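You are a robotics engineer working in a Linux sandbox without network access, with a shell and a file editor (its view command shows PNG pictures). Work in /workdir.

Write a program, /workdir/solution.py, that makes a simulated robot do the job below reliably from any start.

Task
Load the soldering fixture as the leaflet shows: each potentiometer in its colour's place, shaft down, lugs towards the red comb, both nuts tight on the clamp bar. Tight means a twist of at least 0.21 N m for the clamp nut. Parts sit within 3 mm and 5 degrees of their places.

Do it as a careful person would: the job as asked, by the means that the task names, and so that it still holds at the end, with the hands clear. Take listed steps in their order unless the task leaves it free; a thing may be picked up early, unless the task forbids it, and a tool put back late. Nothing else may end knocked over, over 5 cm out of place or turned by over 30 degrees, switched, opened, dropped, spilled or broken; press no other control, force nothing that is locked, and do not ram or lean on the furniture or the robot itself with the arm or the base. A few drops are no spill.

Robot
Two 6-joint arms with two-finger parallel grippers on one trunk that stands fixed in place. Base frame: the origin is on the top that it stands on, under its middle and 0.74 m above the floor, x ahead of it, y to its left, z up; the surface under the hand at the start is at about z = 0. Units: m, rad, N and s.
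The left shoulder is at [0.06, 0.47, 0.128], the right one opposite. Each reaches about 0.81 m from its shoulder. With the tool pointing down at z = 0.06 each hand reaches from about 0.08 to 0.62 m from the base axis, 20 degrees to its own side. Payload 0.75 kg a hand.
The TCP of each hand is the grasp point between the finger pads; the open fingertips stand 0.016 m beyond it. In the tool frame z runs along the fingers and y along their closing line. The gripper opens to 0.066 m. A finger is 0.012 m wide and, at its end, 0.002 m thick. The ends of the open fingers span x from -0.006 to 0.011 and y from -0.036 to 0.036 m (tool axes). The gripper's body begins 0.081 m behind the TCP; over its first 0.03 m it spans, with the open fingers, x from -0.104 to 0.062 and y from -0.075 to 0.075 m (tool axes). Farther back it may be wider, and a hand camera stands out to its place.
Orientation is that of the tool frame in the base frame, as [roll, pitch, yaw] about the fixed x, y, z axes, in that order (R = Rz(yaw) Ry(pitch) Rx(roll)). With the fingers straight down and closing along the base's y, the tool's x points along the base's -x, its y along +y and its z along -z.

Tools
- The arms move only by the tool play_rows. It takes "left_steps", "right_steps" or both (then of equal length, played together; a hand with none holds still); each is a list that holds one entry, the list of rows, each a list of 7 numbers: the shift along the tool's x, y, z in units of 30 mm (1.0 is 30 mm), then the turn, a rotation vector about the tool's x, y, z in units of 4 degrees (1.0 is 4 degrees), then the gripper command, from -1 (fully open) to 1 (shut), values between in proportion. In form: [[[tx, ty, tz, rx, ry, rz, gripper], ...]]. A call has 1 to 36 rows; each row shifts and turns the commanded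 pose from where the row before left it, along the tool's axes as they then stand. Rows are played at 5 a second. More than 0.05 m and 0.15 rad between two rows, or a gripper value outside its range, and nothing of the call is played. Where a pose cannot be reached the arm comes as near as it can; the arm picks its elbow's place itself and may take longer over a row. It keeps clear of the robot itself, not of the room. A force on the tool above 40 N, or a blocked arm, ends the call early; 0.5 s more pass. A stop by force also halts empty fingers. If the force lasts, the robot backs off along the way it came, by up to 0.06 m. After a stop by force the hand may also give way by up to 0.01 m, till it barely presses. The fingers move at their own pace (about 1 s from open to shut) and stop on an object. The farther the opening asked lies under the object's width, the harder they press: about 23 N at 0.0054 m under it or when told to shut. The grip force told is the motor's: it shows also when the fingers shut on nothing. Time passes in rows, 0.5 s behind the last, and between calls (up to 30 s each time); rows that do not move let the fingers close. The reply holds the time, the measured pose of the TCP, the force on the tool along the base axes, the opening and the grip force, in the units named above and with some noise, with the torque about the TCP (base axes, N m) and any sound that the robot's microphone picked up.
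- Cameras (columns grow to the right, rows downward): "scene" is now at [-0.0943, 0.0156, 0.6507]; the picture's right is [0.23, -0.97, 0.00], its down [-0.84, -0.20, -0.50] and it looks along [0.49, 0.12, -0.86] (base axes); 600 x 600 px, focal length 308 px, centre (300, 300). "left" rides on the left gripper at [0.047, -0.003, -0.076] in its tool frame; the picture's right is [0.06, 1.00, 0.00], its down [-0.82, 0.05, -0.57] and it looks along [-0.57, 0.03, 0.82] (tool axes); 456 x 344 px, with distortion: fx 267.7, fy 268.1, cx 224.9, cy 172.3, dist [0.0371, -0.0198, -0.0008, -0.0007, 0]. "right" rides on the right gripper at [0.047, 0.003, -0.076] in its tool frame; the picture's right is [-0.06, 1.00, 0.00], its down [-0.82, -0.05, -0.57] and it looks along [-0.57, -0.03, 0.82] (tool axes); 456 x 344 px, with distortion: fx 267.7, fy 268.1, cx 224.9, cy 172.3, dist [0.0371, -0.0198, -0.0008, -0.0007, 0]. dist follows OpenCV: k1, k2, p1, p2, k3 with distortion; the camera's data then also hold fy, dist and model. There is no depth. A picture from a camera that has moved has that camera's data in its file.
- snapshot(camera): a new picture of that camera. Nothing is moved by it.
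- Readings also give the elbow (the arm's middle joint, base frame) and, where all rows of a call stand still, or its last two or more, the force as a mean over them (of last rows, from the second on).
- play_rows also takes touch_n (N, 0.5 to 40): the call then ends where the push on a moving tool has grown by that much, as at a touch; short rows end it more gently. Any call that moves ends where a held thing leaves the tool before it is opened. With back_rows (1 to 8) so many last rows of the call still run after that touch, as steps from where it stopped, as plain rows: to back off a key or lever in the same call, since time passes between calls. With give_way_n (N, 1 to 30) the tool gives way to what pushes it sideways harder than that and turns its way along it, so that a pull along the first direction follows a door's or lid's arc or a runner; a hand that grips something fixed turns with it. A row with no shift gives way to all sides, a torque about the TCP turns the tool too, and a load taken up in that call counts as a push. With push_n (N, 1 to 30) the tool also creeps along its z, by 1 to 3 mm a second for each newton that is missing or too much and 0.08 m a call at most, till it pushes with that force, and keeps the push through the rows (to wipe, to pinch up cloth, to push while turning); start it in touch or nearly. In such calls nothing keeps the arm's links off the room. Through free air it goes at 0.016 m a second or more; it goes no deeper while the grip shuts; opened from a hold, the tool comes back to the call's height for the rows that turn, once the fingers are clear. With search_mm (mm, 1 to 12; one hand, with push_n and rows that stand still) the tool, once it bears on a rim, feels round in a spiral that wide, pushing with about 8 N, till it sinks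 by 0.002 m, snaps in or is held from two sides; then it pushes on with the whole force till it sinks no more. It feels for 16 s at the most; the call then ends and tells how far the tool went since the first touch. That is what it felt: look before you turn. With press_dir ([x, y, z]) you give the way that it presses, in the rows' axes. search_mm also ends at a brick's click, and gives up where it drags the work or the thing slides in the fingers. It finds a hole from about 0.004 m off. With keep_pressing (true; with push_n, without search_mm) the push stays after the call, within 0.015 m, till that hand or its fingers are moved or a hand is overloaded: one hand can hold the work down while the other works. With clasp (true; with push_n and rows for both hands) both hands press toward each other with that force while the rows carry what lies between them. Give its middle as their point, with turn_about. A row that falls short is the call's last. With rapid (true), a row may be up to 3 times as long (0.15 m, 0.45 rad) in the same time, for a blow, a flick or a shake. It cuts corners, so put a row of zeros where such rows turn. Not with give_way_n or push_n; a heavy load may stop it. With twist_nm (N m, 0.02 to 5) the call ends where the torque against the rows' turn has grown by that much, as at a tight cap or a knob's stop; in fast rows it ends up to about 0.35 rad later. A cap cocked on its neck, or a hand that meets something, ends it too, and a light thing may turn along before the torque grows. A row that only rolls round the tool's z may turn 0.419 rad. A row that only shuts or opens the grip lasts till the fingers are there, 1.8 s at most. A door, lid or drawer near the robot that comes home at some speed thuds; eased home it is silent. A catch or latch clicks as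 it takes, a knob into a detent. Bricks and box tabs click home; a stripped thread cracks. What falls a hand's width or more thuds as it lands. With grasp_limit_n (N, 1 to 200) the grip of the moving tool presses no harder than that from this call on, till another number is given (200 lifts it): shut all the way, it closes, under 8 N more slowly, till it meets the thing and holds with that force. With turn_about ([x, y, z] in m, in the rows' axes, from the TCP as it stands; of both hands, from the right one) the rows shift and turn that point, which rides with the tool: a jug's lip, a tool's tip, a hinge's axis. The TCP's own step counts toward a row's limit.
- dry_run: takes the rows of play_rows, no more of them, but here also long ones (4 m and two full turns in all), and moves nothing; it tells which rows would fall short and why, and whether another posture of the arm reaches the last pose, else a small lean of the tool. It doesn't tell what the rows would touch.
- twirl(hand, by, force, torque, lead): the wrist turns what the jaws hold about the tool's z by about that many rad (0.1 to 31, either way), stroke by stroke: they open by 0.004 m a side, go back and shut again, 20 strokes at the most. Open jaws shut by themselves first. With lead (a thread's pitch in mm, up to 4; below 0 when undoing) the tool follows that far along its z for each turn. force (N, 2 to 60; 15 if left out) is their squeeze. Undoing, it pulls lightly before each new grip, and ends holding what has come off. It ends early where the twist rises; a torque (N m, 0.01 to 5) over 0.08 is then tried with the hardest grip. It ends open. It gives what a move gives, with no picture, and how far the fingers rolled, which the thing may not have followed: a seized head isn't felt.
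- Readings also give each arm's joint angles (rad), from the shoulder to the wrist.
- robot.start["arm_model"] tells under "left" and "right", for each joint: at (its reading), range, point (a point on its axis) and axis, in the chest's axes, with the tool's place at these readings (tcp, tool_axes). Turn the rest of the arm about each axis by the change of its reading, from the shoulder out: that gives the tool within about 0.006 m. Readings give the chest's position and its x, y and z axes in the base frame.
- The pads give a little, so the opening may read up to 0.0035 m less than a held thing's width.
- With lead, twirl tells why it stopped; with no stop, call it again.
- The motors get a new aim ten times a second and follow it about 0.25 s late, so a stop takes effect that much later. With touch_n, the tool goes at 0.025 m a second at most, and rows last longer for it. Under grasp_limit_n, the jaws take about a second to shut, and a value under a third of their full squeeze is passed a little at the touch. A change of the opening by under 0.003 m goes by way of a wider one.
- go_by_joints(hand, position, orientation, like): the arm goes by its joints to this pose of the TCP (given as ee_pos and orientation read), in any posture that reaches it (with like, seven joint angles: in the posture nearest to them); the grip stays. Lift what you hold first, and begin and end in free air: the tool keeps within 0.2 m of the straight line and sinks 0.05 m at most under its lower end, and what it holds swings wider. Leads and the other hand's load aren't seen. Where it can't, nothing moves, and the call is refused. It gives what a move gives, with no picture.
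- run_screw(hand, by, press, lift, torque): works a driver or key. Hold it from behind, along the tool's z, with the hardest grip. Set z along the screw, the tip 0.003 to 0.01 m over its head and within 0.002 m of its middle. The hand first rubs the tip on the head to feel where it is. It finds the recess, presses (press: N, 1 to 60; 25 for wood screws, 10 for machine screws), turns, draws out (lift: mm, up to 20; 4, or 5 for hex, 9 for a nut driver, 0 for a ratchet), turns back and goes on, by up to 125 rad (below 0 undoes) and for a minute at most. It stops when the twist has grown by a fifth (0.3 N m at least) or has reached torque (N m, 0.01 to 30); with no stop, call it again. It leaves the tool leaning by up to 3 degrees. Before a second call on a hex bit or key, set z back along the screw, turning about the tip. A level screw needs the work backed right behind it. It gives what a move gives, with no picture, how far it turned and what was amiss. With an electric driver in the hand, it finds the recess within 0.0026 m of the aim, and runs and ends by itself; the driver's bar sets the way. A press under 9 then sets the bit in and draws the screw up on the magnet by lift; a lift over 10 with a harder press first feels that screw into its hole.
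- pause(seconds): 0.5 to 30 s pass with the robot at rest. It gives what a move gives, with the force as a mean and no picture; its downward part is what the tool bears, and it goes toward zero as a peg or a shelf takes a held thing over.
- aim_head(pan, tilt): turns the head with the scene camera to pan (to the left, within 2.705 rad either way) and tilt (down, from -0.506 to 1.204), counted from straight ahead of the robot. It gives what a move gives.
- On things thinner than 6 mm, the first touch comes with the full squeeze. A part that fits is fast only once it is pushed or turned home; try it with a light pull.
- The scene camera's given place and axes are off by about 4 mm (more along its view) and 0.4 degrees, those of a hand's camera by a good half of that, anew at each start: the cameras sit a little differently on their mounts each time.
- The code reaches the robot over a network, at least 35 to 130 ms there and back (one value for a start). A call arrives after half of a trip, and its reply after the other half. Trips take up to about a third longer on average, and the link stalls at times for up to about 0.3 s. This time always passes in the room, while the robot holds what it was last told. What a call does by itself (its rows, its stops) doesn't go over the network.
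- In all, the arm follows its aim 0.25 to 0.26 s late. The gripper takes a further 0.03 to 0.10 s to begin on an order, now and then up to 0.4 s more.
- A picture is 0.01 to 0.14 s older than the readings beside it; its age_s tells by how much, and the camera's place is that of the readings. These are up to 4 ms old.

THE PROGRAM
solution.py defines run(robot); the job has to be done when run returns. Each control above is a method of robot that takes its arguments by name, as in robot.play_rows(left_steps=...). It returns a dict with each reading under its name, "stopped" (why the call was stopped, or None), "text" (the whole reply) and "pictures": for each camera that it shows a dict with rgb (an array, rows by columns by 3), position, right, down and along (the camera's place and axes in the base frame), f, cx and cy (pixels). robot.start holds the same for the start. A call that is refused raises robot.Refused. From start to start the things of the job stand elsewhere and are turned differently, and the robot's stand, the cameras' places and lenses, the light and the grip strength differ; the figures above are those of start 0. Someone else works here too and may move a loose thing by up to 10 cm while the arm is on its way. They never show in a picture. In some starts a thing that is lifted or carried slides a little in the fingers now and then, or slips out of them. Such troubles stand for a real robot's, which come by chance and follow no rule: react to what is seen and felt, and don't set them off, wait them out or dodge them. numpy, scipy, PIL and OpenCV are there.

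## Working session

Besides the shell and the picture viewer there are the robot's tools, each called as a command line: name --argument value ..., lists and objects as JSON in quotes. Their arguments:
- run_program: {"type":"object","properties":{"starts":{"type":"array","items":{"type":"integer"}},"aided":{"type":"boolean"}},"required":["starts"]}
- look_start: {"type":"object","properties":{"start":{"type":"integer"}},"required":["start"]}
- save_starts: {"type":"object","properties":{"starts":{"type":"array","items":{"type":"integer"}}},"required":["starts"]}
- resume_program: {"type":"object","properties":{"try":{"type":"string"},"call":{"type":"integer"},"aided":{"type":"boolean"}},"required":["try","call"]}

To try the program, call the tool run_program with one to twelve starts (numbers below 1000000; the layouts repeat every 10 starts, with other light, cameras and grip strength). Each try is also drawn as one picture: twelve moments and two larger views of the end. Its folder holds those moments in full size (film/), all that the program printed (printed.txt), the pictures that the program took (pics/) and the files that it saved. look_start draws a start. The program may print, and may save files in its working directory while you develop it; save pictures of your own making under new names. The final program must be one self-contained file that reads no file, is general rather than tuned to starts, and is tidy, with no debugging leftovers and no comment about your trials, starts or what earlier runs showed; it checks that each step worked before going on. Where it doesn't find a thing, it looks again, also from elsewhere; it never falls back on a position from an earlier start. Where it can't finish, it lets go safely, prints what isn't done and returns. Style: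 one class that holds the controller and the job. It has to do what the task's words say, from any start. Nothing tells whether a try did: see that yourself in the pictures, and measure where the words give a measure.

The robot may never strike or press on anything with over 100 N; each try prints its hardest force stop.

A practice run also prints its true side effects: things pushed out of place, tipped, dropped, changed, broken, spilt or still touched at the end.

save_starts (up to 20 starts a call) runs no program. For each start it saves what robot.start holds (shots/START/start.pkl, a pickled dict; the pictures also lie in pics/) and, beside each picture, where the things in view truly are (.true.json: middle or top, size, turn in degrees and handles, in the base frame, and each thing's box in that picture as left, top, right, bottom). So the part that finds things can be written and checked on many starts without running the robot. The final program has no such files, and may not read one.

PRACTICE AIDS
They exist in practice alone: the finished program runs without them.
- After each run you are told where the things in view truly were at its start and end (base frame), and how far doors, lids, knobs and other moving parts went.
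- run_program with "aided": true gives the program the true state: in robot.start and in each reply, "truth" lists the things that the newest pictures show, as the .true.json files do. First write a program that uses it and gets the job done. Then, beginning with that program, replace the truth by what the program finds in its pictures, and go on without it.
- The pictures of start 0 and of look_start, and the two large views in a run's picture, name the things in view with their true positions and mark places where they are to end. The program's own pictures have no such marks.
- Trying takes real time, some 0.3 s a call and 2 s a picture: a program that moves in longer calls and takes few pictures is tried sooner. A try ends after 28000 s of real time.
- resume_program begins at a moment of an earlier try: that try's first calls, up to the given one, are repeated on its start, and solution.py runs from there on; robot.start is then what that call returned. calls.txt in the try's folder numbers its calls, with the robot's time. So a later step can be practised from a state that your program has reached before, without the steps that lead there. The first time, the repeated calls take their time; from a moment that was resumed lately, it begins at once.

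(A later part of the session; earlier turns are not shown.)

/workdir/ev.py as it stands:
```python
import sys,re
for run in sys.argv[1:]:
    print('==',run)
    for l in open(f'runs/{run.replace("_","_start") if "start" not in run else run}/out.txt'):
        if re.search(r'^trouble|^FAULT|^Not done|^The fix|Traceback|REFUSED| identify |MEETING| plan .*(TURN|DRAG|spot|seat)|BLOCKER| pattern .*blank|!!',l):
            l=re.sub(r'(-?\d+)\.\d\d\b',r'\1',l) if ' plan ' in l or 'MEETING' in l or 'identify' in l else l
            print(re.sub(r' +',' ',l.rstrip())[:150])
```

run_program --starts '[71,72,73,74,75,76,77,78,79,80]'

```text
start 71: the program ran to its end; ended at 1299 s after 820 calls; force stops 0; side effects: none; picture: runs/051_start71/film.png
truly, at the start (base frame, m): nest bar middle [0.224, -0.045, 0.013], turned 4.0 degrees; clamp bar middle [0.252, -0.11, 0.007], turned 0.0 degrees; lead comb middle [0.315, -0.159, 0.014], turned -4.0 degrees; green potentiometer middle [0.193, 0.241, 0.016], turned -79.0 degrees; green potentiometer middle [0.412, 0.235, 0.016], turned -93.0 degrees; blue potentiometer middle [0.292, 0.531, 0.016], turned 51.0 degrees; green potentiometer middle [0.197, 0.316, 0.016], turned 99.0 degrees; blue potentiometer middle [0.348, 0.576, 0.016], turned -82.0 degrees; blue potentiometer middle [0.154, 0.377, 0.016], turned 43.0 degrees; green potentiometer middle [0.199, 0.165, 0.016], turned -40.0 degrees; blue potentiometer middle [0.377, 0.332, 0.016], turned -28.0 degrees; clamp nut middle [0.375, 0.018, 0.008], turned -26.0 degrees; clamp nut middle [0.364, 0.128, 0.008], turned 135.0 degrees; potentiometer rack middle [0.288, 0.455, 0.012], turned -90.0 degrees; thumb nut middle [0.403, -0.418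, 0.008], turned 90.0 degrees; thumb nut middle [0.338, -0.418, 0.008], turned 90.0 degrees
truly, at the end (base frame, m): nest bar middle [0.298, 0.18, 0.025], turned -90.0 degrees; clamp bar middle [0.299, 0.18, 0.053], turned 90.0 degrees; lead comb middle [0.233, 0.18, 0.026], turned 90.0 degrees; green potentiometer middle [0.293, 0.102, 0.03], turned -90.0 degrees; blue potentiometer middle [0.292, 0.134, 0.03], turned -90.0 degrees; blue potentiometer middle [0.292, 0.071, 0.03], turned -90.0 degrees; clamp nut middle [0.298, 0.322, 0.067], turned -115.0 degrees; clamp nut middle [0.298, 0.038, 0.067], turned -136.0 degrees; spacer middle [0.273, -0.418, 0.017], turned 90.0 degrees; thumb nut middle [0.338, -0.418, 0.008], turned 90.0 degrees; potentiometer rack middle [0.288, 0.455, 0.012], turned -90.0 degrees; dimmer board middle [0.308, -0.315, 0.029], turned 0.0 degrees; thumb nut middle [0.403, -0.418, 0.008], turned 90.0 degrees; spacer middle [0.208, -0.418, 0.017], turned 90.0 degrees; dimmer panel middle [0.398, -0.61, 0.024], turned -90.0 degrees; dimmer case middle [0.243, -0.61, 0.032], turned -90.0 degrees
trouble: the left hand did not get where it was sent
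FAULT at [0.2334, 0.0858, 0.1079] 0.0
trouble: the left arm stopped: FAULT: the held thing left the tool
FAULT at [0.3499, 0.1732, 0.0921] 0.0
trouble: the left arm stopped: FAULT: the held thing left the tool
The fixture is loaded and both nuts are tight.

start 72: the program ran to its end; ended at 1822 s after 1069 calls; force stops 0; side effects: none; picture: runs/051_start72/film.png
truly, at the start (base frame, m): nest bar middle [0.404, -0.125, 0.013], turned 0.0 degrees; clamp bar middle [0.349, -0.182, 0.007], turned -5.0 degrees; lead comb middle [0.34, -0.265, 0.014], turned 169.0 degrees; green potentiometer middle [0.335, 0.329, 0.016], turned -86.0 degrees; green potentiometer middle [0.198, 0.544, 0.016], turned -38.0 degrees; blue potentiometer middle [0.44, 0.184, 0.016], turned 149.0 degrees; green potentiometer middle [0.451, 0.461, 0.016], turned 59.0 degrees; blue potentiometer middle [0.162, 0.268, 0.016], turned 48.0 degrees; blue potentiometer middle [0.092, 0.336, 0.016], turned 16.0 degrees; green potentiometer middle [0.19, 0.143, 0.016], turned -56.0 degrees; blue potentiometer middle [0.43, 0.312, 0.016], turned 55.0 degrees; clamp nut middle [0.327, -0.067, 0.008], turned -106.0 degrees; clamp nut middle [0.395, 0.019, 0.008], turned -21.0 degrees; thumb nut middle [0.403, -0.468, 0.008], turned 90.0 degrees; thumb nut middle [0.338, -0.468, 0.008], turned 90.0 degrees; spacer middle [0.273, -0.468, 0.017], turned 90.0 degrees
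truly, at the end (base frame, m): nest bar middle [0.299, 0.129, 0.025], turned -90.0 degrees; clamp bar middle [0.299, 0.13, 0.053], turned -90.0 degrees; lead comb middle [0.233, 0.13, 0.026], turned 90.0 degrees; green potentiometer middle [0.293, 0.052, 0.03], turned -90.0 degrees; blue potentiometer middle [0.293, 0.113, 0.03], turned -90.0 degrees; blue potentiometer middle [0.293, 0.02, 0.03], turned -90.0 degrees; blue potentiometer middle [0.293, 0.082, 0.03], turned -90.0 degrees; clamp nut middle [0.298, -0.012, 0.067], turned -7.0 degrees; clamp nut middle [0.298, 0.272, 0.067], turned 108.0 degrees; potentiometer rack middle [0.288, 0.405, 0.012], turned -90.0 degrees; dimmer board middle [0.308, -0.365, 0.029], turned 0.0 degrees; spacer middle [0.273, -0.468, 0.017], turned 90.0 degrees; thumb nut middle [0.338, -0.468, 0.008], turned 90.0 degrees; thumb nut middle [0.403, -0.468, 0.008], turned 90.0 degrees; spacer middle [0.208, -0.468, 0.017], turned 90.0 degrees; eyelet box middle [0.558, -0.373, 0.028], turned -94.0 degrees
FAULT at [0.2296, 0.0335, 0.113] 0.0
trouble: the left arm stopped: FAULT: the held thing left the tool
FAULT at [0.3769, 0.0689, 0.1047] 0.0
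trouble: the left arm stopped: FAULT: the held thing left the tool
The fixture is loaded and both nuts are tight.

start 73: the program ran to its end; ended at 1517 s after 898 calls; force stops 0; side effects: none; picture: runs/051_start73/film.png
truly, at the start (base frame, m): nest bar middle [0.194, -0.091, 0.013], turned -179.0 degrees; clamp bar middle [0.132, -0.176, 0.007], turned -3.0 degrees; lead comb middle [0.291, -0.245, 0.014], turned 3.0 degrees; green potentiometer middle [0.552, 0.407, 0.016], turned 24.0 degrees; green potentiometer middle [0.308, 0.35, 0.02], turned 99.0 degrees; blue potentiometer middle [0.129, 0.078, 0.016], turned -98.0 degrees; green potentiometer middle [0.357, 0.516, 0.016], turned 78.0 degrees; blue potentiometer middle [0.381, 0.218, 0.016], turned -108.0 degrees; blue potentiometer middle [0.28, 0.299, 0.02], turned -148.0 degrees; green potentiometer middle [0.342, 0.291, 0.016], turned -17.0 degrees; blue potentiometer middle [0.133, 0.307, 0.016], turned 105.0 degrees; clamp nut middle [0.419, 0.29, 0.008], turned 19.0 degrees; clamp nut middle [0.399, -0.055, 0.008], turned 60.0 degrees; thumb nut middle [0.403, -0.468, 0.008], turned 90.0 degrees; thumb nut middle [0.338, -0.468, 0.008], turned 90.0 degrees; spacer middle [0.273, -0.468, 0.017], turned 90.0 degrees
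truly, at the end (base frame, m): nest bar middle [0.299, 0.131, 0.025], turned -90.0 degrees; clamp bar middle [0.299, 0.13, 0.053], turned 90.0 degrees; lead comb middle [0.233, 0.13, 0.026], turned -90.0 degrees; green potentiometer middle [0.293, 0.054, 0.03], turned -90.0 degrees; blue potentiometer middle [0.292, 0.085, 0.03], turned -90.0 degrees; blue potentiometer middle [0.292, 0.022, 0.03], turned -90.0 degrees; clamp nut middle [0.298, 0.272, 0.067], turned 150.0 degrees; clamp nut middle [0.298, -0.012, 0.067], turned 88.0 degrees; potentiometer rack middle [0.288, 0.405, 0.012], turned -90.0 degrees; dimmer board middle [0.308, -0.365, 0.029], turned 0.0 degrees; spacer middle [0.273, -0.468, 0.017], turned 90.0 degrees; thumb nut middle [0.338, -0.468, 0.008], turned 90.0 degrees; thumb nut middle [0.403, -0.468, 0.008], turned 90.0 degrees; spacer middle [0.208, -0.468, 0.017], turned 90.0 degrees; eyelet box middle [0.558, -0.373, 0.028], turned -94.0 degrees; diode box middle [0.553, 0.528, 0.021], turned -92.0 degrees
trouble: the nest part has been moved
trouble: no hand can move the clamp part
trouble: no hand can move the clamp part
trouble: no hand can move the clamp part
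FAULT at [0.3054, 0.1308, 0.0977] 0.0
trouble: the left arm stopped: FAULT: the held thing left the tool
FAULT at [0.342, 0.275, 0.1211] 0.0
trouble: the left arm stopped: FAULT: the held thing left the tool
The fixture is loaded and both nuts are tight.

start 74: the program ran to its end; ended at 1437 s after 877 calls; force stops 0; side effects: none; picture: runs/051_start74/film.png
truly, at the start (base frame, m): nest bar middle [0.339, -0.12, 0.013], turned 2.0 degrees; clamp bar middle [0.272, -0.066, 0.007], turned 2.0 degrees; lead comb middle [0.306, -0.244, 0.014], turned 12.0 degrees; green potentiometer middle [0.344, 0.346, 0.016], turned -176.0 degrees; green potentiometer middle [0.191, 0.301, 0.016], turned 46.0 degrees; blue potentiometer middle [0.255, 0.105, 0.016], turned 8.0 degrees; green potentiometer middle [0.439, 0.493, 0.016], turned 122.0 degrees; blue potentiometer middle [0.323, 0.327, 0.016], turned -72.0 degrees; blue potentiometer middle [0.445, 0.282, 0.016], turned -66.0 degrees; green potentiometer middle [0.432, 0.229, 0.016], turned -100.0 degrees; blue potentiometer middle [0.472, 0.125, 0.016], turned -5.0 degrees; clamp nut middle [0.423, 0.097, 0.008], turned 33.0 degrees; clamp nut middle [0.17, 0.2, 0.008], turned -111.0 degrees; thumb nut middle [0.388, -0.468, 0.008], turned 90.0 degrees; spacer middle [0.323, -0.468, 0.017], turned 90.0 degrees; thumb nut middle [0.453, -0.468, 0.008], turned 90.0 degrees
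truly, at the end (base frame, m): nest bar middle [0.349, 0.13, 0.025], turned -90.0 degrees; clamp bar middle [0.349, 0.13, 0.053], turned 90.0 degrees; lead comb middle [0.283, 0.13, 0.026], turned 90.0 degrees; green potentiometer middle [0.343, 0.053, 0.03], turned -90.0 degrees; blue potentiometer middle [0.342, 0.021, 0.03], turned -86.0 degrees; blue potentiometer middle [0.343, 0.084, 0.03], turned -90.0 degrees; green potentiometer middle [0.342, 0.239, 0.03], turned -90.0 degrees; clamp nut middle [0.348, -0.012, 0.067], turned -85.0 degrees; clamp nut middle [0.348, 0.272, 0.067], turned 158.0 degrees; dimmer board middle [0.358, -0.365, 0.029], turned 0.0 degrees; spacer middle [0.323, -0.468, 0.017], turned 90.0 degrees; potentiometer rack middle [0.285, 0.447, 0.012], turned -70.0 degrees; spacer middle [0.258, -0.468, 0.017], turned 90.0 degrees; thumb nut middle [0.388, -0.468, 0.008], turned 90.0 degrees; thumb nut middle [0.453, -0.468, 0.008], turned 90.0 degrees; dimmer case middle [0.293, -0.66, 0.032], turned -90.0 degrees
FAULT at [0.2811, 0.0136, 0.1823] 0.0
trouble: the left arm stopped: FAULT: the held thing left the tool
FAULT at [0.3505, 0.2137, 0.1388] 0.0
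trouble: the left arm stopped: FAULT: the held thing left the tool
The fixture is loaded and both nuts are tight.

start 75: the program ran to its end; ended at 1327 s after 826 calls; force stops 0; side effects: none; picture: runs/051_start75/film.png
truly, at the start (base frame, m): nest bar middle [0.321, -0.101, 0.013], turned -3.0 degrees; clamp bar middle [0.33, -0.146, 0.007], turned -180.0 degrees; lead comb middle [0.36, -0.234, 0.014], turned 24.0 degrees; green potentiometer middle [0.179, 0.236, 0.016], turned -158.0 degrees; green potentiometer middle [0.341, 0.517, 0.016], turned -62.0 degrees; blue potentiometer middle [0.448, 0.172, 0.016], turned 20.0 degrees; green potentiometer middle [0.35, 0.308, 0.016], turned 143.0 degrees; blue potentiometer middle [0.173, 0.3, 0.016], turned -22.0 degrees; blue potentiometer middle [0.476, 0.366, 0.016], turned 170.0 degrees; green potentiometer middle [0.387, 0.034, 0.016], turned -58.0 degrees; blue potentiometer middle [0.399, 0.113, 0.016], turned -57.0 degrees; clamp nut middle [0.168, 0.129, 0.008], turned -9.0 degrees; clamp nut middle [0.471, 0.062, 0.008], turned -13.0 degrees; potentiometer rack middle [0.338, 0.405, 0.012], turned -90.0 degrees; fixture leaflet middle [0.626, 0.146, 0.133], turned -91.0 degrees; dimmer board middle [0.358, -0.365, 0.029], turned 0.0 degrees
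truly, at the end (base frame, m): nest bar middle [0.349, 0.13, 0.025], turned -90.0 degrees; clamp bar middle [0.348, 0.13, 0.053], turned 90.0 degrees; lead comb middle [0.283, 0.13, 0.026], turned 90.0 degrees; green potentiometer middle [0.343, 0.238, 0.03], turned -91.0 degrees; blue potentiometer middle [0.343, 0.114, 0.03], turned -91.0 degrees; green potentiometer middle [0.343, 0.052, 0.03], turned -90.0 degrees; blue potentiometer middle [0.343, 0.083, 0.03], turned -90.0 degrees; blue potentiometer middle [0.343, 0.021, 0.03], turned -90.0 degrees; green potentiometer middle [0.343, 0.207, 0.03], turned -90.0 degrees; blue potentiometer middle [0.343, 0.176, 0.03], turned -90.0 degrees; clamp nut middle [0.348, 0.272, 0.067], turned 174.0 degrees; clamp nut middle [0.348, -0.012, 0.067], turned 72.0 degrees; potentiometer rack middle [0.338, 0.405, 0.012], turned -90.0 degrees; dimmer board middle [0.358, -0.365, 0.029], turned 0.0 degrees; spacer middle [0.323, -0.468, 0.017], turned 90.0 degrees; spacer middle [0.258, -0.468, 0.017], turned 90.0 degrees
trouble: a green part was not where it had been seen
FAULT at [0.346, 0.1286, 0.0947] 0.0
trouble: the left arm stopped: FAULT: the held thing left the tool
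trouble: the fingers met something above the clamp part
trouble: the clamp part has been moved
FAULT at [0.4677, 0.0615, 0.0728] 0.0
trouble: the left arm stopped: FAULT: the held thing left the tool
The fixture is loaded and both nuts are tight.

start 76: the program ran to its end; ended at 1443 s after 833 calls; force stops 1, the hardest at 40 N; side effects: none; picture: runs/051_start76/film.png
truly, at the start (base frame, m): nest bar middle [0.307, -0.072, 0.013], turned 7.0 degrees; clamp bar middle [0.323, -0.14, 0.007], turned 2.0 degrees; lead comb middle [0.287, -0.215, 0.014], turned -1.0 degrees; green potentiometer middle [0.451, 0.31, 0.016], turned 14.0 degrees; green potentiometer middle [0.097, 0.157, 0.016], turned 153.0 degrees; blue potentiometer middle [0.167, 0.332, 0.016], turned -28.0 degrees; green potentiometer middle [0.441, 0.018, 0.016], turned 0.0 degrees; blue potentiometer middle [0.505, 0.413, 0.016], turned -91.0 degrees; blue potentiometer middle [0.396, 0.321, 0.016], turned 41.0 degrees; green potentiometer middle [0.447, 0.198, 0.016], turned 35.0 degrees; blue potentiometer middle [0.242, 0.496, 0.016], turned 176.0 degrees; clamp nut middle [0.433, 0.094, 0.008], turned -96.0 degrees; clamp nut middle [0.198, 0.16, 0.008], turned 136.0 degrees; thumb nut middle [0.388, -0.468, 0.008], turned 90.0 degrees; spacer middle [0.323, -0.468, 0.017], turned 90.0 degrees; thumb nut middle [0.453, -0.468, 0.008], turned 90.0 degrees
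truly, at the end (base frame, m): nest bar middle [0.349, 0.13, 0.025], turned -90.0 degrees; clamp bar middle [0.348, 0.13, 0.053], turned 90.0 degrees; lead comb middle [0.283, 0.13, 0.026], turned -90.0 degrees; green potentiometer middle [0.343, 0.207, 0.03], turned -90.0 degrees; green potentiometer middle [0.343, 0.052, 0.03], turned -90.0 degrees; blue potentiometer middle [0.342, 0.115, 0.03], turned -90.0 degrees; green potentiometer middle [0.343, 0.146, 0.03], turned -90.0 degrees; blue potentiometer middle [0.343, 0.084, 0.03], turned -90.0 degrees; blue potentiometer middle [0.343, 0.177, 0.03], turned -90.0 degrees; green potentiometer middle [0.343, 0.239, 0.03], turned -90.0 degrees; blue potentiometer middle [0.343, 0.021, 0.03], turned -90.0 degrees; clamp nut middle [0.343, 0.211, 0.068], turned 18.0 degrees; clamp nut middle [0.348, 0.272, 0.069], turned 69.0 degrees; spacer middle [0.323, -0.468, 0.017], turned 90.0 degrees; dimmer board middle [0.358, -0.365, 0.029], turned 0.0 degrees; potentiometer rack middle [0.338, 0.405, 0.012], turned -90.0 degrees
 stopped: FAULT: the held thing left the tool
trouble: the left arm stopped: stopped in row 5 (left hand): the force on the tool passed its limit at 40 N (t
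trouble: a nut part was not where it had been seen
trouble: a nut part was not where it had been seen
trouble: a nut part was not where it had been seen
trouble: a nut part was not where it had been seen
trouble: no loose nut part is in sight
trouble: a nut part was not where it had been seen
trouble: a nut part was not where it had been seen
trouble: a nut part was not where it had been seen
trouble: a nut part was not where it had been seen
trouble: a nut part was not where it had been seen
Not done: the right nut, tightening the nuts

start 77: the program ran to its end; ended at 1325 s after 811 calls; force stops 0; side effects: none; picture: runs/051_start77/film.png
truly, at the start (base frame, m): nest bar middle [0.306, -0.049, 0.013], turned -6.0 degrees; clamp bar middle [0.36, -0.114, 0.007], turned -2.0 degrees; lead comb middle [0.367, -0.156, 0.014], turned 1.0 degrees; green potentiometer middle [0.437, 0.322, 0.016], turned 146.0 degrees; green potentiometer middle [0.193, 0.469, 0.016], turned -24.0 degrees; blue potentiometer middle [0.492, 0.278, 0.016], turned 9.0 degrees; green potentiometer middle [0.227, 0.565, 0.016], turned 143.0 degrees; blue potentiometer middle [0.462, 0.448, 0.016], turned 77.0 degrees; blue potentiometer middle [0.47, 0.191, 0.016], turned -147.0 degrees; green potentiometer middle [0.166, 0.33, 0.016], turned 102.0 degrees; blue potentiometer middle [0.507, 0.511, 0.016], turned 135.0 degrees; clamp nut middle [0.15, 0.171, 0.008], turned 57.0 degrees; clamp nut middle [0.365, -0.223, 0.008], turned 153.0 degrees; thumb nut middle [0.388, -0.418, 0.008], turned 90.0 degrees; spacer middle [0.323, -0.418, 0.017], turned 90.0 degrees; thumb nut middle [0.453, -0.418, 0.008], turned 90.0 degrees
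truly, at the end (base frame, m): nest bar middle [0.349, 0.181, 0.025], turned -90.0 degrees; clamp bar middle [0.349, 0.18, 0.053], turned -90.0 degrees; lead comb middle [0.283, 0.18, 0.026], turned -90.0 degrees; green potentiometer middle [0.343, 0.258, 0.03], turned -90.0 degrees; green potentiometer middle [0.342, 0.196, 0.03], turned -90.0 degrees; blue potentiometer middle [0.343, 0.165, 0.03], turned -90.0 degrees; green potentiometer middle [0.343, 0.103, 0.03], turned -90.0 degrees; blue potentiometer middle [0.343, 0.134, 0.03], turned -90.0 degrees; blue potentiometer middle [0.343, 0.227, 0.03], turned -90.0 degrees; green potentiometer middle [0.343, 0.289, 0.03], turned -90.0 degrees; blue potentiometer middle [0.342, 0.072, 0.03], turned -90.0 degrees; clamp nut middle [0.348, 0.038, 0.067], turned -127.0 degrees; clamp nut middle [0.348, 0.322, 0.067], turned 38.0 degrees; spacer middle [0.323, -0.418, 0.017], turned 90.0 degrees; potentiometer rack middle [0.338, 0.455, 0.012], turned -90.0 degrees; spacer middle [0.258, -0.418, 0.017], turned 90.0 degrees
FAULT at [0.2846, 0.1006, 0.1066] 0.0
trouble: the left arm stopped: FAULT: the held thing left the tool
FAULT at [0.1643, 0.1725, 0.0591] 0.0
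trouble: the left arm stopped: FAULT: the held thing left the tool
The fixture is loaded and both nuts are tight.

start 78: the program ran to its end; ended at 1319 s after 833 calls; force stops 0; side effects: none; picture: runs/051_start78/film.png
truly, at the start (base frame, m): nest bar middle [0.263, -0.116, 0.013], turned -1.0 degrees; clamp bar middle [0.293, -0.173, 0.007], turned 4.0 degrees; lead comb middle [0.341, -0.227, 0.014], turned -178.0 degrees; green potentiometer middle [0.1, 0.209, 0.016], turned -79.0 degrees; green potentiometer middle [0.316, 0.497, 0.016], turned 124.0 degrees; blue potentiometer middle [0.416, 0.293, 0.016], turned 110.0 degrees; green potentiometer middle [0.428, 0.186, 0.016], turned -167.0 degrees; blue potentiometer middle [0.175, 0.152, 0.016], turned -172.0 degrees; blue potentiometer middle [0.435, 0.429, 0.016], turned 26.0 degrees; green potentiometer middle [0.367, 0.313, 0.016], turned -60.0 degrees; blue potentiometer middle [0.414, 0.038, 0.016], turned -50.0 degrees; clamp nut middle [0.156, 0.296, 0.008], turned 12.0 degrees; clamp nut middle [0.159, 0.001, 0.008], turned 83.0 degrees; potentiometer rack middle [0.288, 0.405, 0.012], turned -90.0 degrees; fixture leaflet middle [0.582, 0.13, 0.133], turned -90.0 degrees; dimmer board middle [0.308, -0.365, 0.029], turned 0.0 degrees
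truly, at the end (base frame, m): nest bar middle [0.299, 0.129, 0.025], turned -90.0 degrees; clamp bar middle [0.299, 0.129, 0.053], turned -90.0 degrees; lead comb middle [0.233, 0.13, 0.026], turned 90.0 degrees; green potentiometer middle [0.293, 0.238, 0.03], turned -90.0 degrees; green potentiometer middle [0.293, 0.051, 0.03], turned -90.0 degrees; blue potentiometer middle [0.293, 0.083, 0.03], turned -90.0 degrees; green potentiometer middle [0.292, 0.145, 0.03], turned -90.0 degrees; blue potentiometer middle [0.293, 0.113, 0.03], turned -90.0 degrees; blue potentiometer middle [0.293, 0.02, 0.03], turned -90.0 degrees; green potentiometer middle [0.293, 0.207, 0.03], turned -90.0 degrees; blue potentiometer middle [0.292, 0.176, 0.03], turned -90.0 degrees; clamp nut middle [0.298, 0.272, 0.067], turned -173.0 degrees; clamp nut middle [0.298, -0.012, 0.067], turned -87.0 degrees; dimmer board middle [0.308, -0.365, 0.029], turned 0.0 degrees; potentiometer rack middle [0.288, 0.405, 0.012], turned -90.0 degrees; spacer middle [0.273, -0.468, 0.017], turned 90.0 degrees
trouble: the blue part has been moved
FAULT at [0.2019, 0.0759, 0.1084] 0.0
trouble: the left arm stopped: FAULT: the held thing left the tool
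trouble: there is no free spot for the clamp part
FAULT at [0.1938, 0.0285, 0.1224] 0.0
trouble: the left arm stopped: FAULT: the held thing left the tool
The fixture is loaded and both nuts are tight.

start 79: the program ran to its end; ended at 1157 s after 747 calls; force stops 0; side effects: none; picture: runs/051_start79/film.png
truly, at the start (base frame, m): nest bar middle [0.259, -0.085, 0.013], turned -12.0 degrees; clamp bar middle [0.244, -0.18, 0.007], turned -8.0 degrees; lead comb middle [0.285, -0.262, 0.014], turned -2.0 degrees; green potentiometer middle [0.254, 0.522, 0.016], turned 112.0 degrees; green potentiometer middle [0.556, 0.381, 0.016], turned -153.0 degrees; blue potentiometer middle [0.417, 0.258, 0.016], turned -105.0 degrees; green potentiometer middle [0.4, 0.188, 0.016], turned 15.0 degrees; blue potentiometer middle [0.31, 0.472, 0.016], turned -8.0 degrees; blue potentiometer middle [0.164, 0.118, 0.016], turned 121.0 degrees; green potentiometer middle [0.409, 0.496, 0.016], turned 20.0 degrees; blue potentiometer middle [0.461, 0.257, 0.016], turned -18.0 degrees; clamp nut middle [0.455, 0.322, 0.008], turned -88.0 degrees; clamp nut middle [0.472, 0.104, 0.008], turned -176.0 degrees; thumb nut middle [0.388, -0.468, 0.008], turned 90.0 degrees; spacer middle [0.323, -0.468, 0.017], turned 90.0 degrees; thumb nut middle [0.453, -0.468, 0.008], turned 90.0 degrees
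truly, at the end (base frame, m): nest bar middle [0.348, 0.131, 0.025], turned -90.0 degrees; clamp bar middle [0.348, 0.131, 0.053], turned -90.0 degrees; lead comb middle [0.283, 0.13, 0.026], turned -90.0 degrees; green potentiometer middle [0.342, 0.053, 0.03], turned -90.0 degrees; blue potentiometer middle [0.342, 0.116, 0.03], turned -90.0 degrees; blue potentiometer middle [0.342, 0.022, 0.03], turned -90.0 degrees; blue potentiometer middle [0.342, 0.085, 0.03], turned -90.0 degrees; clamp nut middle [0.348, 0.272, 0.067], turned -88.0 degrees; clamp nut middle [0.348, -0.012, 0.067], turned -87.0 degrees; potentiometer rack middle [0.338, 0.405, 0.012], turned -90.0 degrees; dimmer board middle [0.358, -0.365, 0.029], turned 0.0 degrees; spacer middle [0.323, -0.468, 0.017], turned 90.0 degrees; spacer middle [0.258, -0.468, 0.017], turned 90.0 degrees; thumb nut middle [0.388, -0.468, 0.008], turned 90.0 degrees; thumb nut middle [0.453, -0.468, 0.008], turned 90.0 degrees; dimmer case middle [0.293, -0.66, 0.032], turned -90.0 degrees
FAULT at [0.2934, 0.0595, 0.1111] 0.0
trouble: the left arm stopped: FAULT: the held thing left the tool
FAULT at [0.463, 0.1266, 0.0756] 0.0
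trouble: the left arm stopped: FAULT: the held thing left the tool
The fixture is loaded and both nuts are tight.

start 80: the program ran to its end; ended at 1226 s after 766 calls; force stops 0; side effects: none; picture: runs/051_start80/film.png
truly, at the start (base frame, m): nest bar middle [0.205, -0.105, 0.013], turned -4.0 degrees; clamp bar middle [0.225, -0.197, 0.007], turned 13.0 degrees; lead comb middle [0.294, -0.278, 0.014], turned -177.0 degrees; green potentiometer middle [0.141, 0.342, 0.016], turned 21.0 degrees; green potentiometer middle [0.395, 0.313, 0.016], turned 61.0 degrees; blue potentiometer middle [0.352, 0.523, 0.016], turned 94.0 degrees; green potentiometer middle [0.389, 0.175, 0.016], turned 38.0 degrees; blue potentiometer middle [0.44, 0.332, 0.016], turned -13.0 degrees; blue potentiometer middle [0.343, 0.28, 0.016], turned 44.0 degrees; green potentiometer middle [0.247, 0.542, 0.016], turned 86.0 degrees; blue potentiometer middle [0.157, 0.233, 0.016], turned -151.0 degrees; clamp nut middle [0.138, 0.082, 0.008], turned 68.0 degrees; clamp nut middle [0.377, 0.122, 0.008], turned 94.0 degrees; thumb nut middle [0.403, -0.468, 0.008], turned 90.0 degrees; thumb nut middle [0.338, -0.468, 0.008], turned 90.0 degrees; spacer middle [0.273, -0.468, 0.017], turned 90.0 degrees
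truly, at the end (base frame, m): nest bar middle [0.299, 0.131, 0.025], turned -90.0 degrees; clamp bar middle [0.298, 0.13, 0.053], turned 90.0 degrees; lead comb middle [0.233, 0.13, 0.026], turned -90.0 degrees; blue potentiometer middle [0.293, 0.022, 0.03], turned -91.0 degrees; blue potentiometer middle [0.293, 0.084, 0.03], turned -90.0 degrees; green potentiometer middle [0.293, 0.053, 0.03], turned -89.0 degrees; clamp nut middle [0.298, 0.272, 0.067], turned 92.0 degrees; clamp nut middle [0.298, -0.012, 0.067], turned -67.0 degrees; dimmer board middle [0.308, -0.365, 0.029], turned 0.0 degrees; potentiometer rack middle [0.288, 0.405, 0.012], turned -90.0 degrees; spacer middle [0.273, -0.468, 0.017], turned 90.0 degrees; thumb nut middle [0.338, -0.468, 0.008], turned 90.0 degrees; thumb nut middle [0.403, -0.468, 0.008], turned 90.0 degrees; spacer middle [0.208, -0.468, 0.017], turned 90.0 degrees; eyelet box middle [0.558, -0.373, 0.028], turned -94.0 degrees; diode box middle [0.553, 0.528, 0.021], turned -92.0 degrees
FAULT at [0.2595, 0.0973, 0.108] 0.0
trouble: the left arm stopped: FAULT: the held thing left the tool
FAULT at [0.3377, 0.2013, 0.1162] 0.0
trouble: the left arm stopped: FAULT: the held thing left the tool
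The fixture is loaded and both nuts are tight.
```

```bash
cd /workdir; python ev.py 051_71 2>&1 | head -60; wc -l src/*; tail -60 runs/051_start76/out.txt | cut -c1-220
```

```text
== 051_71
[22 40s] plan nest 222 -41 0 0 -0 4 right grasp 2 0 22 0 180 0 spot 158 26 0 0 0 150 2.1
[45 82s] plan nest 157 27 0 0 0 150 left grasp -2 0 22 -180 0 0 seat 0.3
[78 133s] BLOCKER comb green 4
[84 151s] identify green 4 True 198 174 0 0 -0 -40
[84 151s] plan comb 313 -154 0 0 0 -3 right grasp -2 0 22 -180 0 0 spot 134 50 0 0 0 -60 2.1
[105 189s] plan comb 134 49 0 0 0 -60 left grasp 6 0 19 -0 -150 -0 seat 0.4
[164 260s] plan green 4 199 173 0 -0 -0 -39 left grasp 0 0 42 0 170 0 seat 1.7
[191 309s] identify green 3 True 194 245 0 -0 -0 -78
[191 309s] plan green 3 194 245 0 -0 -0 -78 left grasp 0 2 42 -127 127 0 seat 1.5
[218 348s] identify green 2 True 186 318 0 -0 0 99
[218 348s] plan green 2 186 318 0 -0 0 99 left grasp 0 2 42 -127 127 0 seat 1.2
[250 401s] identify green 1 True 413 240 0 -0 0 -93
[250 401s] plan green 1 413 240 0 -0 0 -93 left grasp 0 2 42 -127 127 0 seat 1.4
[276 439s] identify blue 6 True 374 343 0 -0 -0 -28
[276 439s] plan blue 6 374 343 0 -0 -0 -28 left grasp 2 0 42 0 180 0 seat 1.1
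[307 493s] identify blue 8 True 144 385 0 0 -0 42
[307 493s] plan blue 8 144 385 0 0 -0 42 left grasp -0 -6 37 -116 -116 -20 seat 1.1
trouble: the left hand did not get where it was sent
[321 523s] identify blue 7 True 281 540 0 -0 -0 51
[321 523s] plan blue 7 281 540 0 -0 -0 51 left grasp -4 0 41 179 -0 15 seat 1.0
[347 569s] identify blue 5 True 346 586 0 0 -0 -81
[347 569s] plan blue 5 346 586 0 0 -0 -81 left grasp 4 0 41 -0 -170 -0 seat 1.5
[372 613s] plan blue 8 144 385 0 0 -0 43 left grasp -0 -7 40 -116 -116 -20 seat 0.9
[401 659s] plan clamp 250 -106 0 0 -0 0 right grasp 2 0 20 0 180 0 spot 146 26 0 0 0 120 4.2
[421 693s] plan clamp 146 26 0 0 0 120 left grasp -2 0 20 -180 0 0 seat 0.8
FAULT at [0.2334, 0.0858, 0.1079] 0.0
 !! play_rows ['t: 722.5']
trouble: the left arm stopped: FAULT: the held thing left the tool
[447 738s] identify clamp True q 0 [191 48 16] [ -0 -3 -26.5 ]
[469 791s] plan clamp 145 25 -0 0 0 140 left grasp 1 0 20 0 170 0 seat 0.4
[500 837s] plan nut 9 360 133 0 0 0 -0 left grasp -0 0 21 0 180 0 seat 3.4
FAULT at [0.3499, 0.1732, 0.0921] 0.0
 !! play_rows ['t: 860.6']
trouble: the left arm stopped: FAULT: the held thing left the tool
[518 869s] plan nut 10 372 22 0 0 0 -0 left grasp 0 -0 21 -173 46 0 seat 1.2
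[592 1003s] identify nut 12 True [359 139 9] axis [0. 0. 1.]
[592 1003s] plan nut 12 359 139 0 -0 0 0 left grasp -0 0 21 0 180 0 seat 1.1
The fixture is loaded and both nuts are tight.
   114 src/00_head.py
   236 src/10_shapes.py
   474 src/20_class.py
   316 src/25_find.py
   148 src/30_motion.py
   121 src/35_plan.py
   143 src/40_look.py
   538 src/50_handle.py
   208 src/60_job.py
  2298 total
[817 1405s]   route right 0.018000000000000002 3 [ 442.34 -258.4    68.2 ] [ 0.73  0.69  1.26 -0.52  1.76  2.35] 0.4
[818 1409s]   glide r 11  dq [ 0.34 -7.28  9.96  0.49 -8.36 -4.44] miss mm [-0.53 -0.38  0.34] F [0.6, 1.0, 0.7]
[819 1409s]   fit 396 ['right'] {} dr 0.00 0.00 0.00 0.00 0.00 0.00
[819 1409s]   fit 397 ['right', 'right'] {'nut 41': 0.14} dr 0.00 0.00 0.00 0.00 0.00 0.00
[819 1409s]   fit 398 ['right', 'right'] {'nut 41': 0.21} dr 0.00 0.00 0.00 0.00 0.00 0.00
[819 1409s]   fit 399 ['right', 'right'] {'nut 41': 0.17} dr 0.00 0.00 0.00 0.00 0.00 0.00
[819 1409s]   fit 400 ['right', 'right'] {'nut 41': 0.18} dr 0.00 0.00 0.00 0.00 0.00 0.00
[819 1409s]   fit 401 ['right', 'right'] {'nut 41': 0.17} dr 0.00 0.00 0.00 0.00 0.00 0.00
[819 1409s]   fit 402 ['right', 'right'] {'nut 41': 0.22} dr 0.00 0.00 0.00 0.00 0.00 0.00
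[819 1409s]   fit 403 ['right', 'right'] {'nut 41': 0.18} dr 0.00 0.00 0.00 0.00 0.00 0.00
[819 1409s]   fit 404 ['right', 'right'] {'nut 41': 0.15} dr 0.00 0.00 0.00 0.00 0.00 0.00
[819 1409s]   fit 405 ['right', 'right'] {'nut 41': 0.18} dr 0.00 0.00 0.00 0.00 0.00 0.00
[819 1409s]   fit 406 ['right', 'right'] {'nut 41': 0.13} dr 0.00 0.00 0.00 0.00 0.00 0.00
[819 1409s]   fit 407 ['right', 'right'] {'nut 41': 0.2} dr 0.00 0.00 0.00 0.00 0.00 0.00
[819 1409s]   fit 408 ['right', 'right'] {'nut 41': 0.22} dr 0.00 0.00 0.00 0.00 0.00 0.00
[819 1409s]   fit 409 ['right', 'right'] {'nut 41': 0.1} dr 0.00 0.00 0.00 0.00 0.00 0.00
[819 1409s]   fit 410 ['right', 'right'] {'nut 41': 0.21} dr 0.00 0.00 0.00 0.00 0.00 0.00
[819 1409s] identify nut 41 False [ 448.   -312.      9.25] axis [0. 0. 1.] 
trouble: a nut part was not where it had been seen
[819 1409s] CHECKPOINT recover 819
[821 1414s]   route right 0.018000000000000002 2 [ 330. -420.  280.] [ 0.15 -0.27  1.69  0.04  1.74  0.14] 0.1
[822 1418s]   glide r 18  dq [ 1.84  5.25 -5.1  -3.69  5.86 -0.73] miss mm [ 0.44 -0.16  0.08] F [3.4, 0.1, 2.4]
[823 1418s]   fit 411 ['scene'] {'plate': 0.65, 'rack': 1.0, 'comb': 0.75, 'nest': 0.45, 'clamp': 0.86, 'nut 13': 1.0}
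[823 1418s]   fit 412 ['scene'] {'nut 43': 0.07}
[823 1418s] SURVEY {'plate': [352.0, 134.0, 0.0], 'leaflet': [516.0, 136.0, 5.0], 'rack': [342.0, 409.0, 0.0]}
[823 1418s] CHECKPOINT advance 12 823
[824 1418s]   fit 413 ['scene'] {'plate': 0.66, 'rack': 0.99, 'comb': 0.75, 'nest': 0.45, 'clamp': 0.87, 'nut 13': 1.0}
[824 1418s]   fit 414 ['scene'] {'nut 44': 0.07}
[824 1418s] SURVEY {'plate': [352.0, 134.0, 0.0], 'leaflet': [516.0, 136.0, 5.0], 'rack': [342.0, 409.0, 0.0]}
[824 1418s]   route left 0.018000000000000002 2 [296.76 162.69 201.71] [-0.93  0.1   1.53  0.01  1.51  0.09] 0.0
[825 1423s]   glide l 11  dq [ -1.59 -14.9   20.96   2.1  -11.88  -4.88] miss mm [-2.14  2.54 -0.5 ] F [-2.2, 2.7, -0.3]
[826 1423s]   fit 415 ['left'] {'plate': 0.98, 'comb': 0.78, 'nest': 0.91, 'clamp': 0.8} dl 0.33 0.43 -0.25 0.15 -0.14 0.05
[826 1423s]   route left 0.018000000000000002 2 [330. 420. 280.] [-0.21 -0.27  1.69  0.01  1.73 -0.23] 0.0
[827 1426s]   glide l 11  dq [ 0.38  8.39 -6.14 -1.6   0.97  0.98] miss mm [ 1.94 -0.62 -0.48] F [3.4, -0.9, 1.4]
[827 1426s]   route right 0.018000000000000002 2 [ 286.5  -310.43   87.11] [ 0.77 -0.2   2.31 -0.26  0.99  1.45] 0.0
[828 1430s]   glide r 12  dq [-3.99 -3.79  2.25  4.52 -5.01 -6.63] miss mm [ 0.17 -0.1   0.25] F [0.8, 0.1, 1.0]
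[829 1430s]   fit 416 ['right'] {} dr 0.00 0.00 0.00 0.00 0.00 0.00
[829 1430s]   route right 0.018000000000000002 3 [ 298.34 -260.39   68.2 ] [ 0.96  0.4   1.77 -0.37  1.66  2.63] 0.4
[830 1435s]   glide r 16  dq [ 2.35  0.44 -4.13 -0.93  2.65 -0.7 ] miss mm [0.15 1.21 0.79] F [0.0, 1.0, 1.5]
[831 1435s]   fit 417 ['right'] {} dr 0.00 0.00 0.00 0.00 0.00 0.00
[831 1435s]   fit 418 ['right', 'right'] {'nut 45': 0.14} dr 0.00 0.00 0.00 0.00 0.00 0.00
[831 1435s]   fit 419 ['right', 'right'] {'nut 45': 0.17} dr 0.00 0.00 0.00 0.00 0.00 0.00
[831 1435s]   fit 420 ['right', 'right'] {'nut 45': 0.22} dr 0.00 0.00 0.00 0.00 0.00 0.00
[831 1435s]   fit 421 ['right', 'right'] {'nut 45': 0.22} dr 0.00 0.00 0.00 0.00 0.00 0.00
[831 1435s]   fit 422 ['right', 'right'] {'nut 45': 0.11} dr 0.00 0.00 0.00 0.00 0.00 0.00
[831 1435s]   fit 423 ['right', 'right'] {'nut 45': 0.22} dr 0.00 0.00 0.00 0.00 0.00 0.00
[831 1435s]   fit 424 ['right', 'right'] {'nut 45': 0.13} dr 0.00 0.00 0.00 0.00 0.00 0.00
[831 1435s]   fit 425 ['right', 'right'] {'nut 45': 0.24} dr 0.00 0.00 0.00 0.00 0.00 0.00
[831 1435s]   fit 426 ['right', 'right'] {'nut 45': 0.26} dr 0.00 0.00 0.00 0.00 0.00 0.00
[831 1435s]   fit 427 ['right', 'right'] {'nut 45': 0.25} dr 0.00 0.00 0.00 0.00 0.00 0.00
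[831 1435s]   fit 428 ['right', 'right'] {'nut 45': 0.14} dr 0.00 0.00 0.00 0.00 0.00 0.00
[831 1435s]   fit 429 ['right', 'right'] {'nut 45': 0.23} dr 0.00 0.00 0.00 0.00 0.00 0.00
[831 1435s]   fit 430 ['right', 'right'] {'nut 45': 0.24} dr 0.00 0.00 0.00 0.00 0.00 0.00
[831 1435s]   fit 431 ['right', 'right'] {'nut 45': 0.17} dr 0.00 0.00 0.00 0.00 0.00 0.00
[831 1435s] identify nut 45 False [ 304.   -314.      9.25] axis [0. 0. 1.] 
trouble: a nut part was not where it had been seen
[832 1438s]   route right 0.018000000000000002 2 [ 330. -420.  280.] [ 0.15 -0.27  1.69  0.04  1.74  0.14] 0.1
[833 1443s]   glide r 21  dq [-2.44  0.07 -0.   -1.01  1.31 -2.75] miss mm [-0.11 -0.89 -0.02] F [0.6, 1.5, 0.3]
Not done: the right nut, tightening the nuts
wall 09:59:40
```

```bash
cd /workdir; cat build.py; python build.py; python -c "import solution; print('ok')"; wc solution.py; tail -20 solution.py; python -m pyflakes solution.py 2>&1 | head; grep -n "trouble\|FAULT\|identify\|plan " runs/051_start76/out.txt | cut -c1-170 | tail -40
```

```text
import sys,glob
s=''.join(open(f).read() for f in sorted(glob.glob('/workdir/src/[0-9]*.py')))
for f in sys.argv[1:]: s+='\n'+open(f).read()
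compile(s,'s','exec');open('/workdir/solution.py','w').write(s)
ok
  2298  15826 131374 solution.py
                step.done = False

    def finish(self):
        """Leaves the hands empty and clear, and tells what is not done."""
        for action, hand in product((self.free_hand, self.park), ("right", "left")):
            try:
                action(hand)
            except (RuntimeError, self.robot.Refused) as trouble:
                print("trouble:", trouble)
        undone = dict.fromkeys(step.label for step in self.todo if not step.done)
        print("Not done: " + ", ".join(undone) if undone else "The fixture is loaded and both nuts are tight.")


def run(robot):
    loader = FixtureLoader(robot)
    try:
        loader.work()
    except (RuntimeError, robot.Refused) as trouble:
        print("trouble:", trouble)
    loader.finish()
python3.13: No module named pyflakes
435:[281 473s] plan blue 8 173.20 341.20 0.30 0.17 -0.15 -27.54 left grasp 7.23 0.00 40.56 -0.00 -160.00 -0.00 seat 0.9
480:[309 524s] identify blue 5 True 514.35 417.15 0.23 0.15 -0.29 -90.55
481:[309 524s] plan blue 5 514.35 417.15 0.23 0.15 -0.29 -90.55 left grasp 2.60 0.00 42.00 0.00 180.00 0.00 seat 1.8
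525:[336 573s] identify blue 7 True 245.24 494.27 0.21 0.39 0.44 176.01
526:[336 573s] plan blue 7 245.24 494.27 0.21 0.39 0.44 176.01 left grasp -2.60 0.00 42.00 -180.00 0.00 0.00 seat 1.0
578:[365 619s] plan clamp 326.07 -136.45 0.03 0.02 -0.07 2.26 right grasp 2.60 0.00 20.00 0.00 180.00 0.00 spot 134.00 -34.00 0.00 0.00 0.00 80.00 1.3
585:trouble: the clamp part has been moved
611:[380 645s] identify clamp True q 0 [ 381.57 -119.01    5.27] [1.57 0.07 2.39]
633:[387 659s] plan clamp 380.82 -119.84 0.11 1.78 -0.08 2.32 right grasp -2.60 0.00 20.00 -180.00 0.00 0.00 spot 158.00 26.00 0.00 0.00 0.00 -50.00 2.2
659:[407 695s] plan clamp 156.03 26.39 0.00 0.00 0.00 -50.00 left grasp -2.60 0.00 20.00 -180.00 0.00 0.00 seat 0.4
676:FAULT at [0.2576, 0.0637, 0.1479] 0.0
678:trouble: the left arm stopped: FAULT: the held thing left the tool
705:[434 752s] identify clamp True q 0 [247.63  64.24   5.08] [  1.98  -0.29 -89.28]
725:[440 761s] plan clamp 247.01 65.00 -0.27 1.82 -2.01 -89.18 left grasp 2.60 0.00 20.00 0.00 180.00 0.00 seat 0.7
802:[515 844s] plan nut 9 436.57 97.26 0.01 -0.08 0.02 0.05 left grasp 0.00 0.00 21.00 127.28 127.28 -0.00 seat 1.7
815:FAULT at [0.3179, 0.2421, 0.1474] 0.0
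817:trouble: the left arm stopped: FAULT: the held thing left the tool
826:[529 875s] plan nut 10 201.53 163.38 0.03 0.01 0.00 -0.02 left grasp 0.00 0.00 21.00 155.88 90.00 -0.00 seat 1.0
852:trouble: the left arm stopped: stopped in row 5 (left hand): the force on the tool passed its limit at 40 N (the readings are from after the stop); the commanded pose
902:[572 944s] identify nut 13 True [183.47 182.03   9.24] axis [0. 0. 1.] 
903:[572 944s] plan nut 13 183.46 182.01 -0.01 -0.15 0.06 0.00 left grasp -0.00 -0.00 21.00 -46.59 173.87 0.00 seat 0.8
1017:[659 1090s] identify nut 15 False [ 250.   -314.      9.25] axis [0. 0. 1.] 
1018:trouble: a nut part was not where it had been seen
1074:[684 1141s] identify nut 19 False [430.   318.     9.25] axis [0. 0. 1.] 
1075:trouble: a nut part was not where it had been seen
1126:[706 1184s] identify nut 22 False [ 452.   -312.      9.25] axis [0. 0. 1.] 
1127:trouble: a nut part was not where it had been seen
1183:[731 1233s] identify nut 25 False [420.   322.     9.25] axis [0. 0. 1.] 
1184:trouble: a nut part was not where it had been seen
1224:trouble: no loose nut part is in sight
1260:[766 1302s] identify nut 30 False [ 302.   -314.      9.25] axis [0. 0. 1.] 
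1261:trouble: a nut part was not where it had been seen
1297:[778 1329s] identify nut 33 False [ 308.   -314.      9.25] axis [0. 0. 1.] 
1298:trouble: a nut part was not where it had been seen
1344:[797 1365s] identify nut 37 False [444.   252.     9.25] axis [0. 0. 1.] 
1345:trouble: a nut part was not where it had been seen
1396:[819 1409s] identify nut 41 False [ 448.   -312.      9.25] axis [0. 0. 1.] 
1397:trouble: a nut part was not where it had been seen
1433:[831 1435s] identify nut 45 False [ 304.   -314.      9.25] axis [0. 0. 1.] 
1434:trouble: a nut part was not where it had been seen
```

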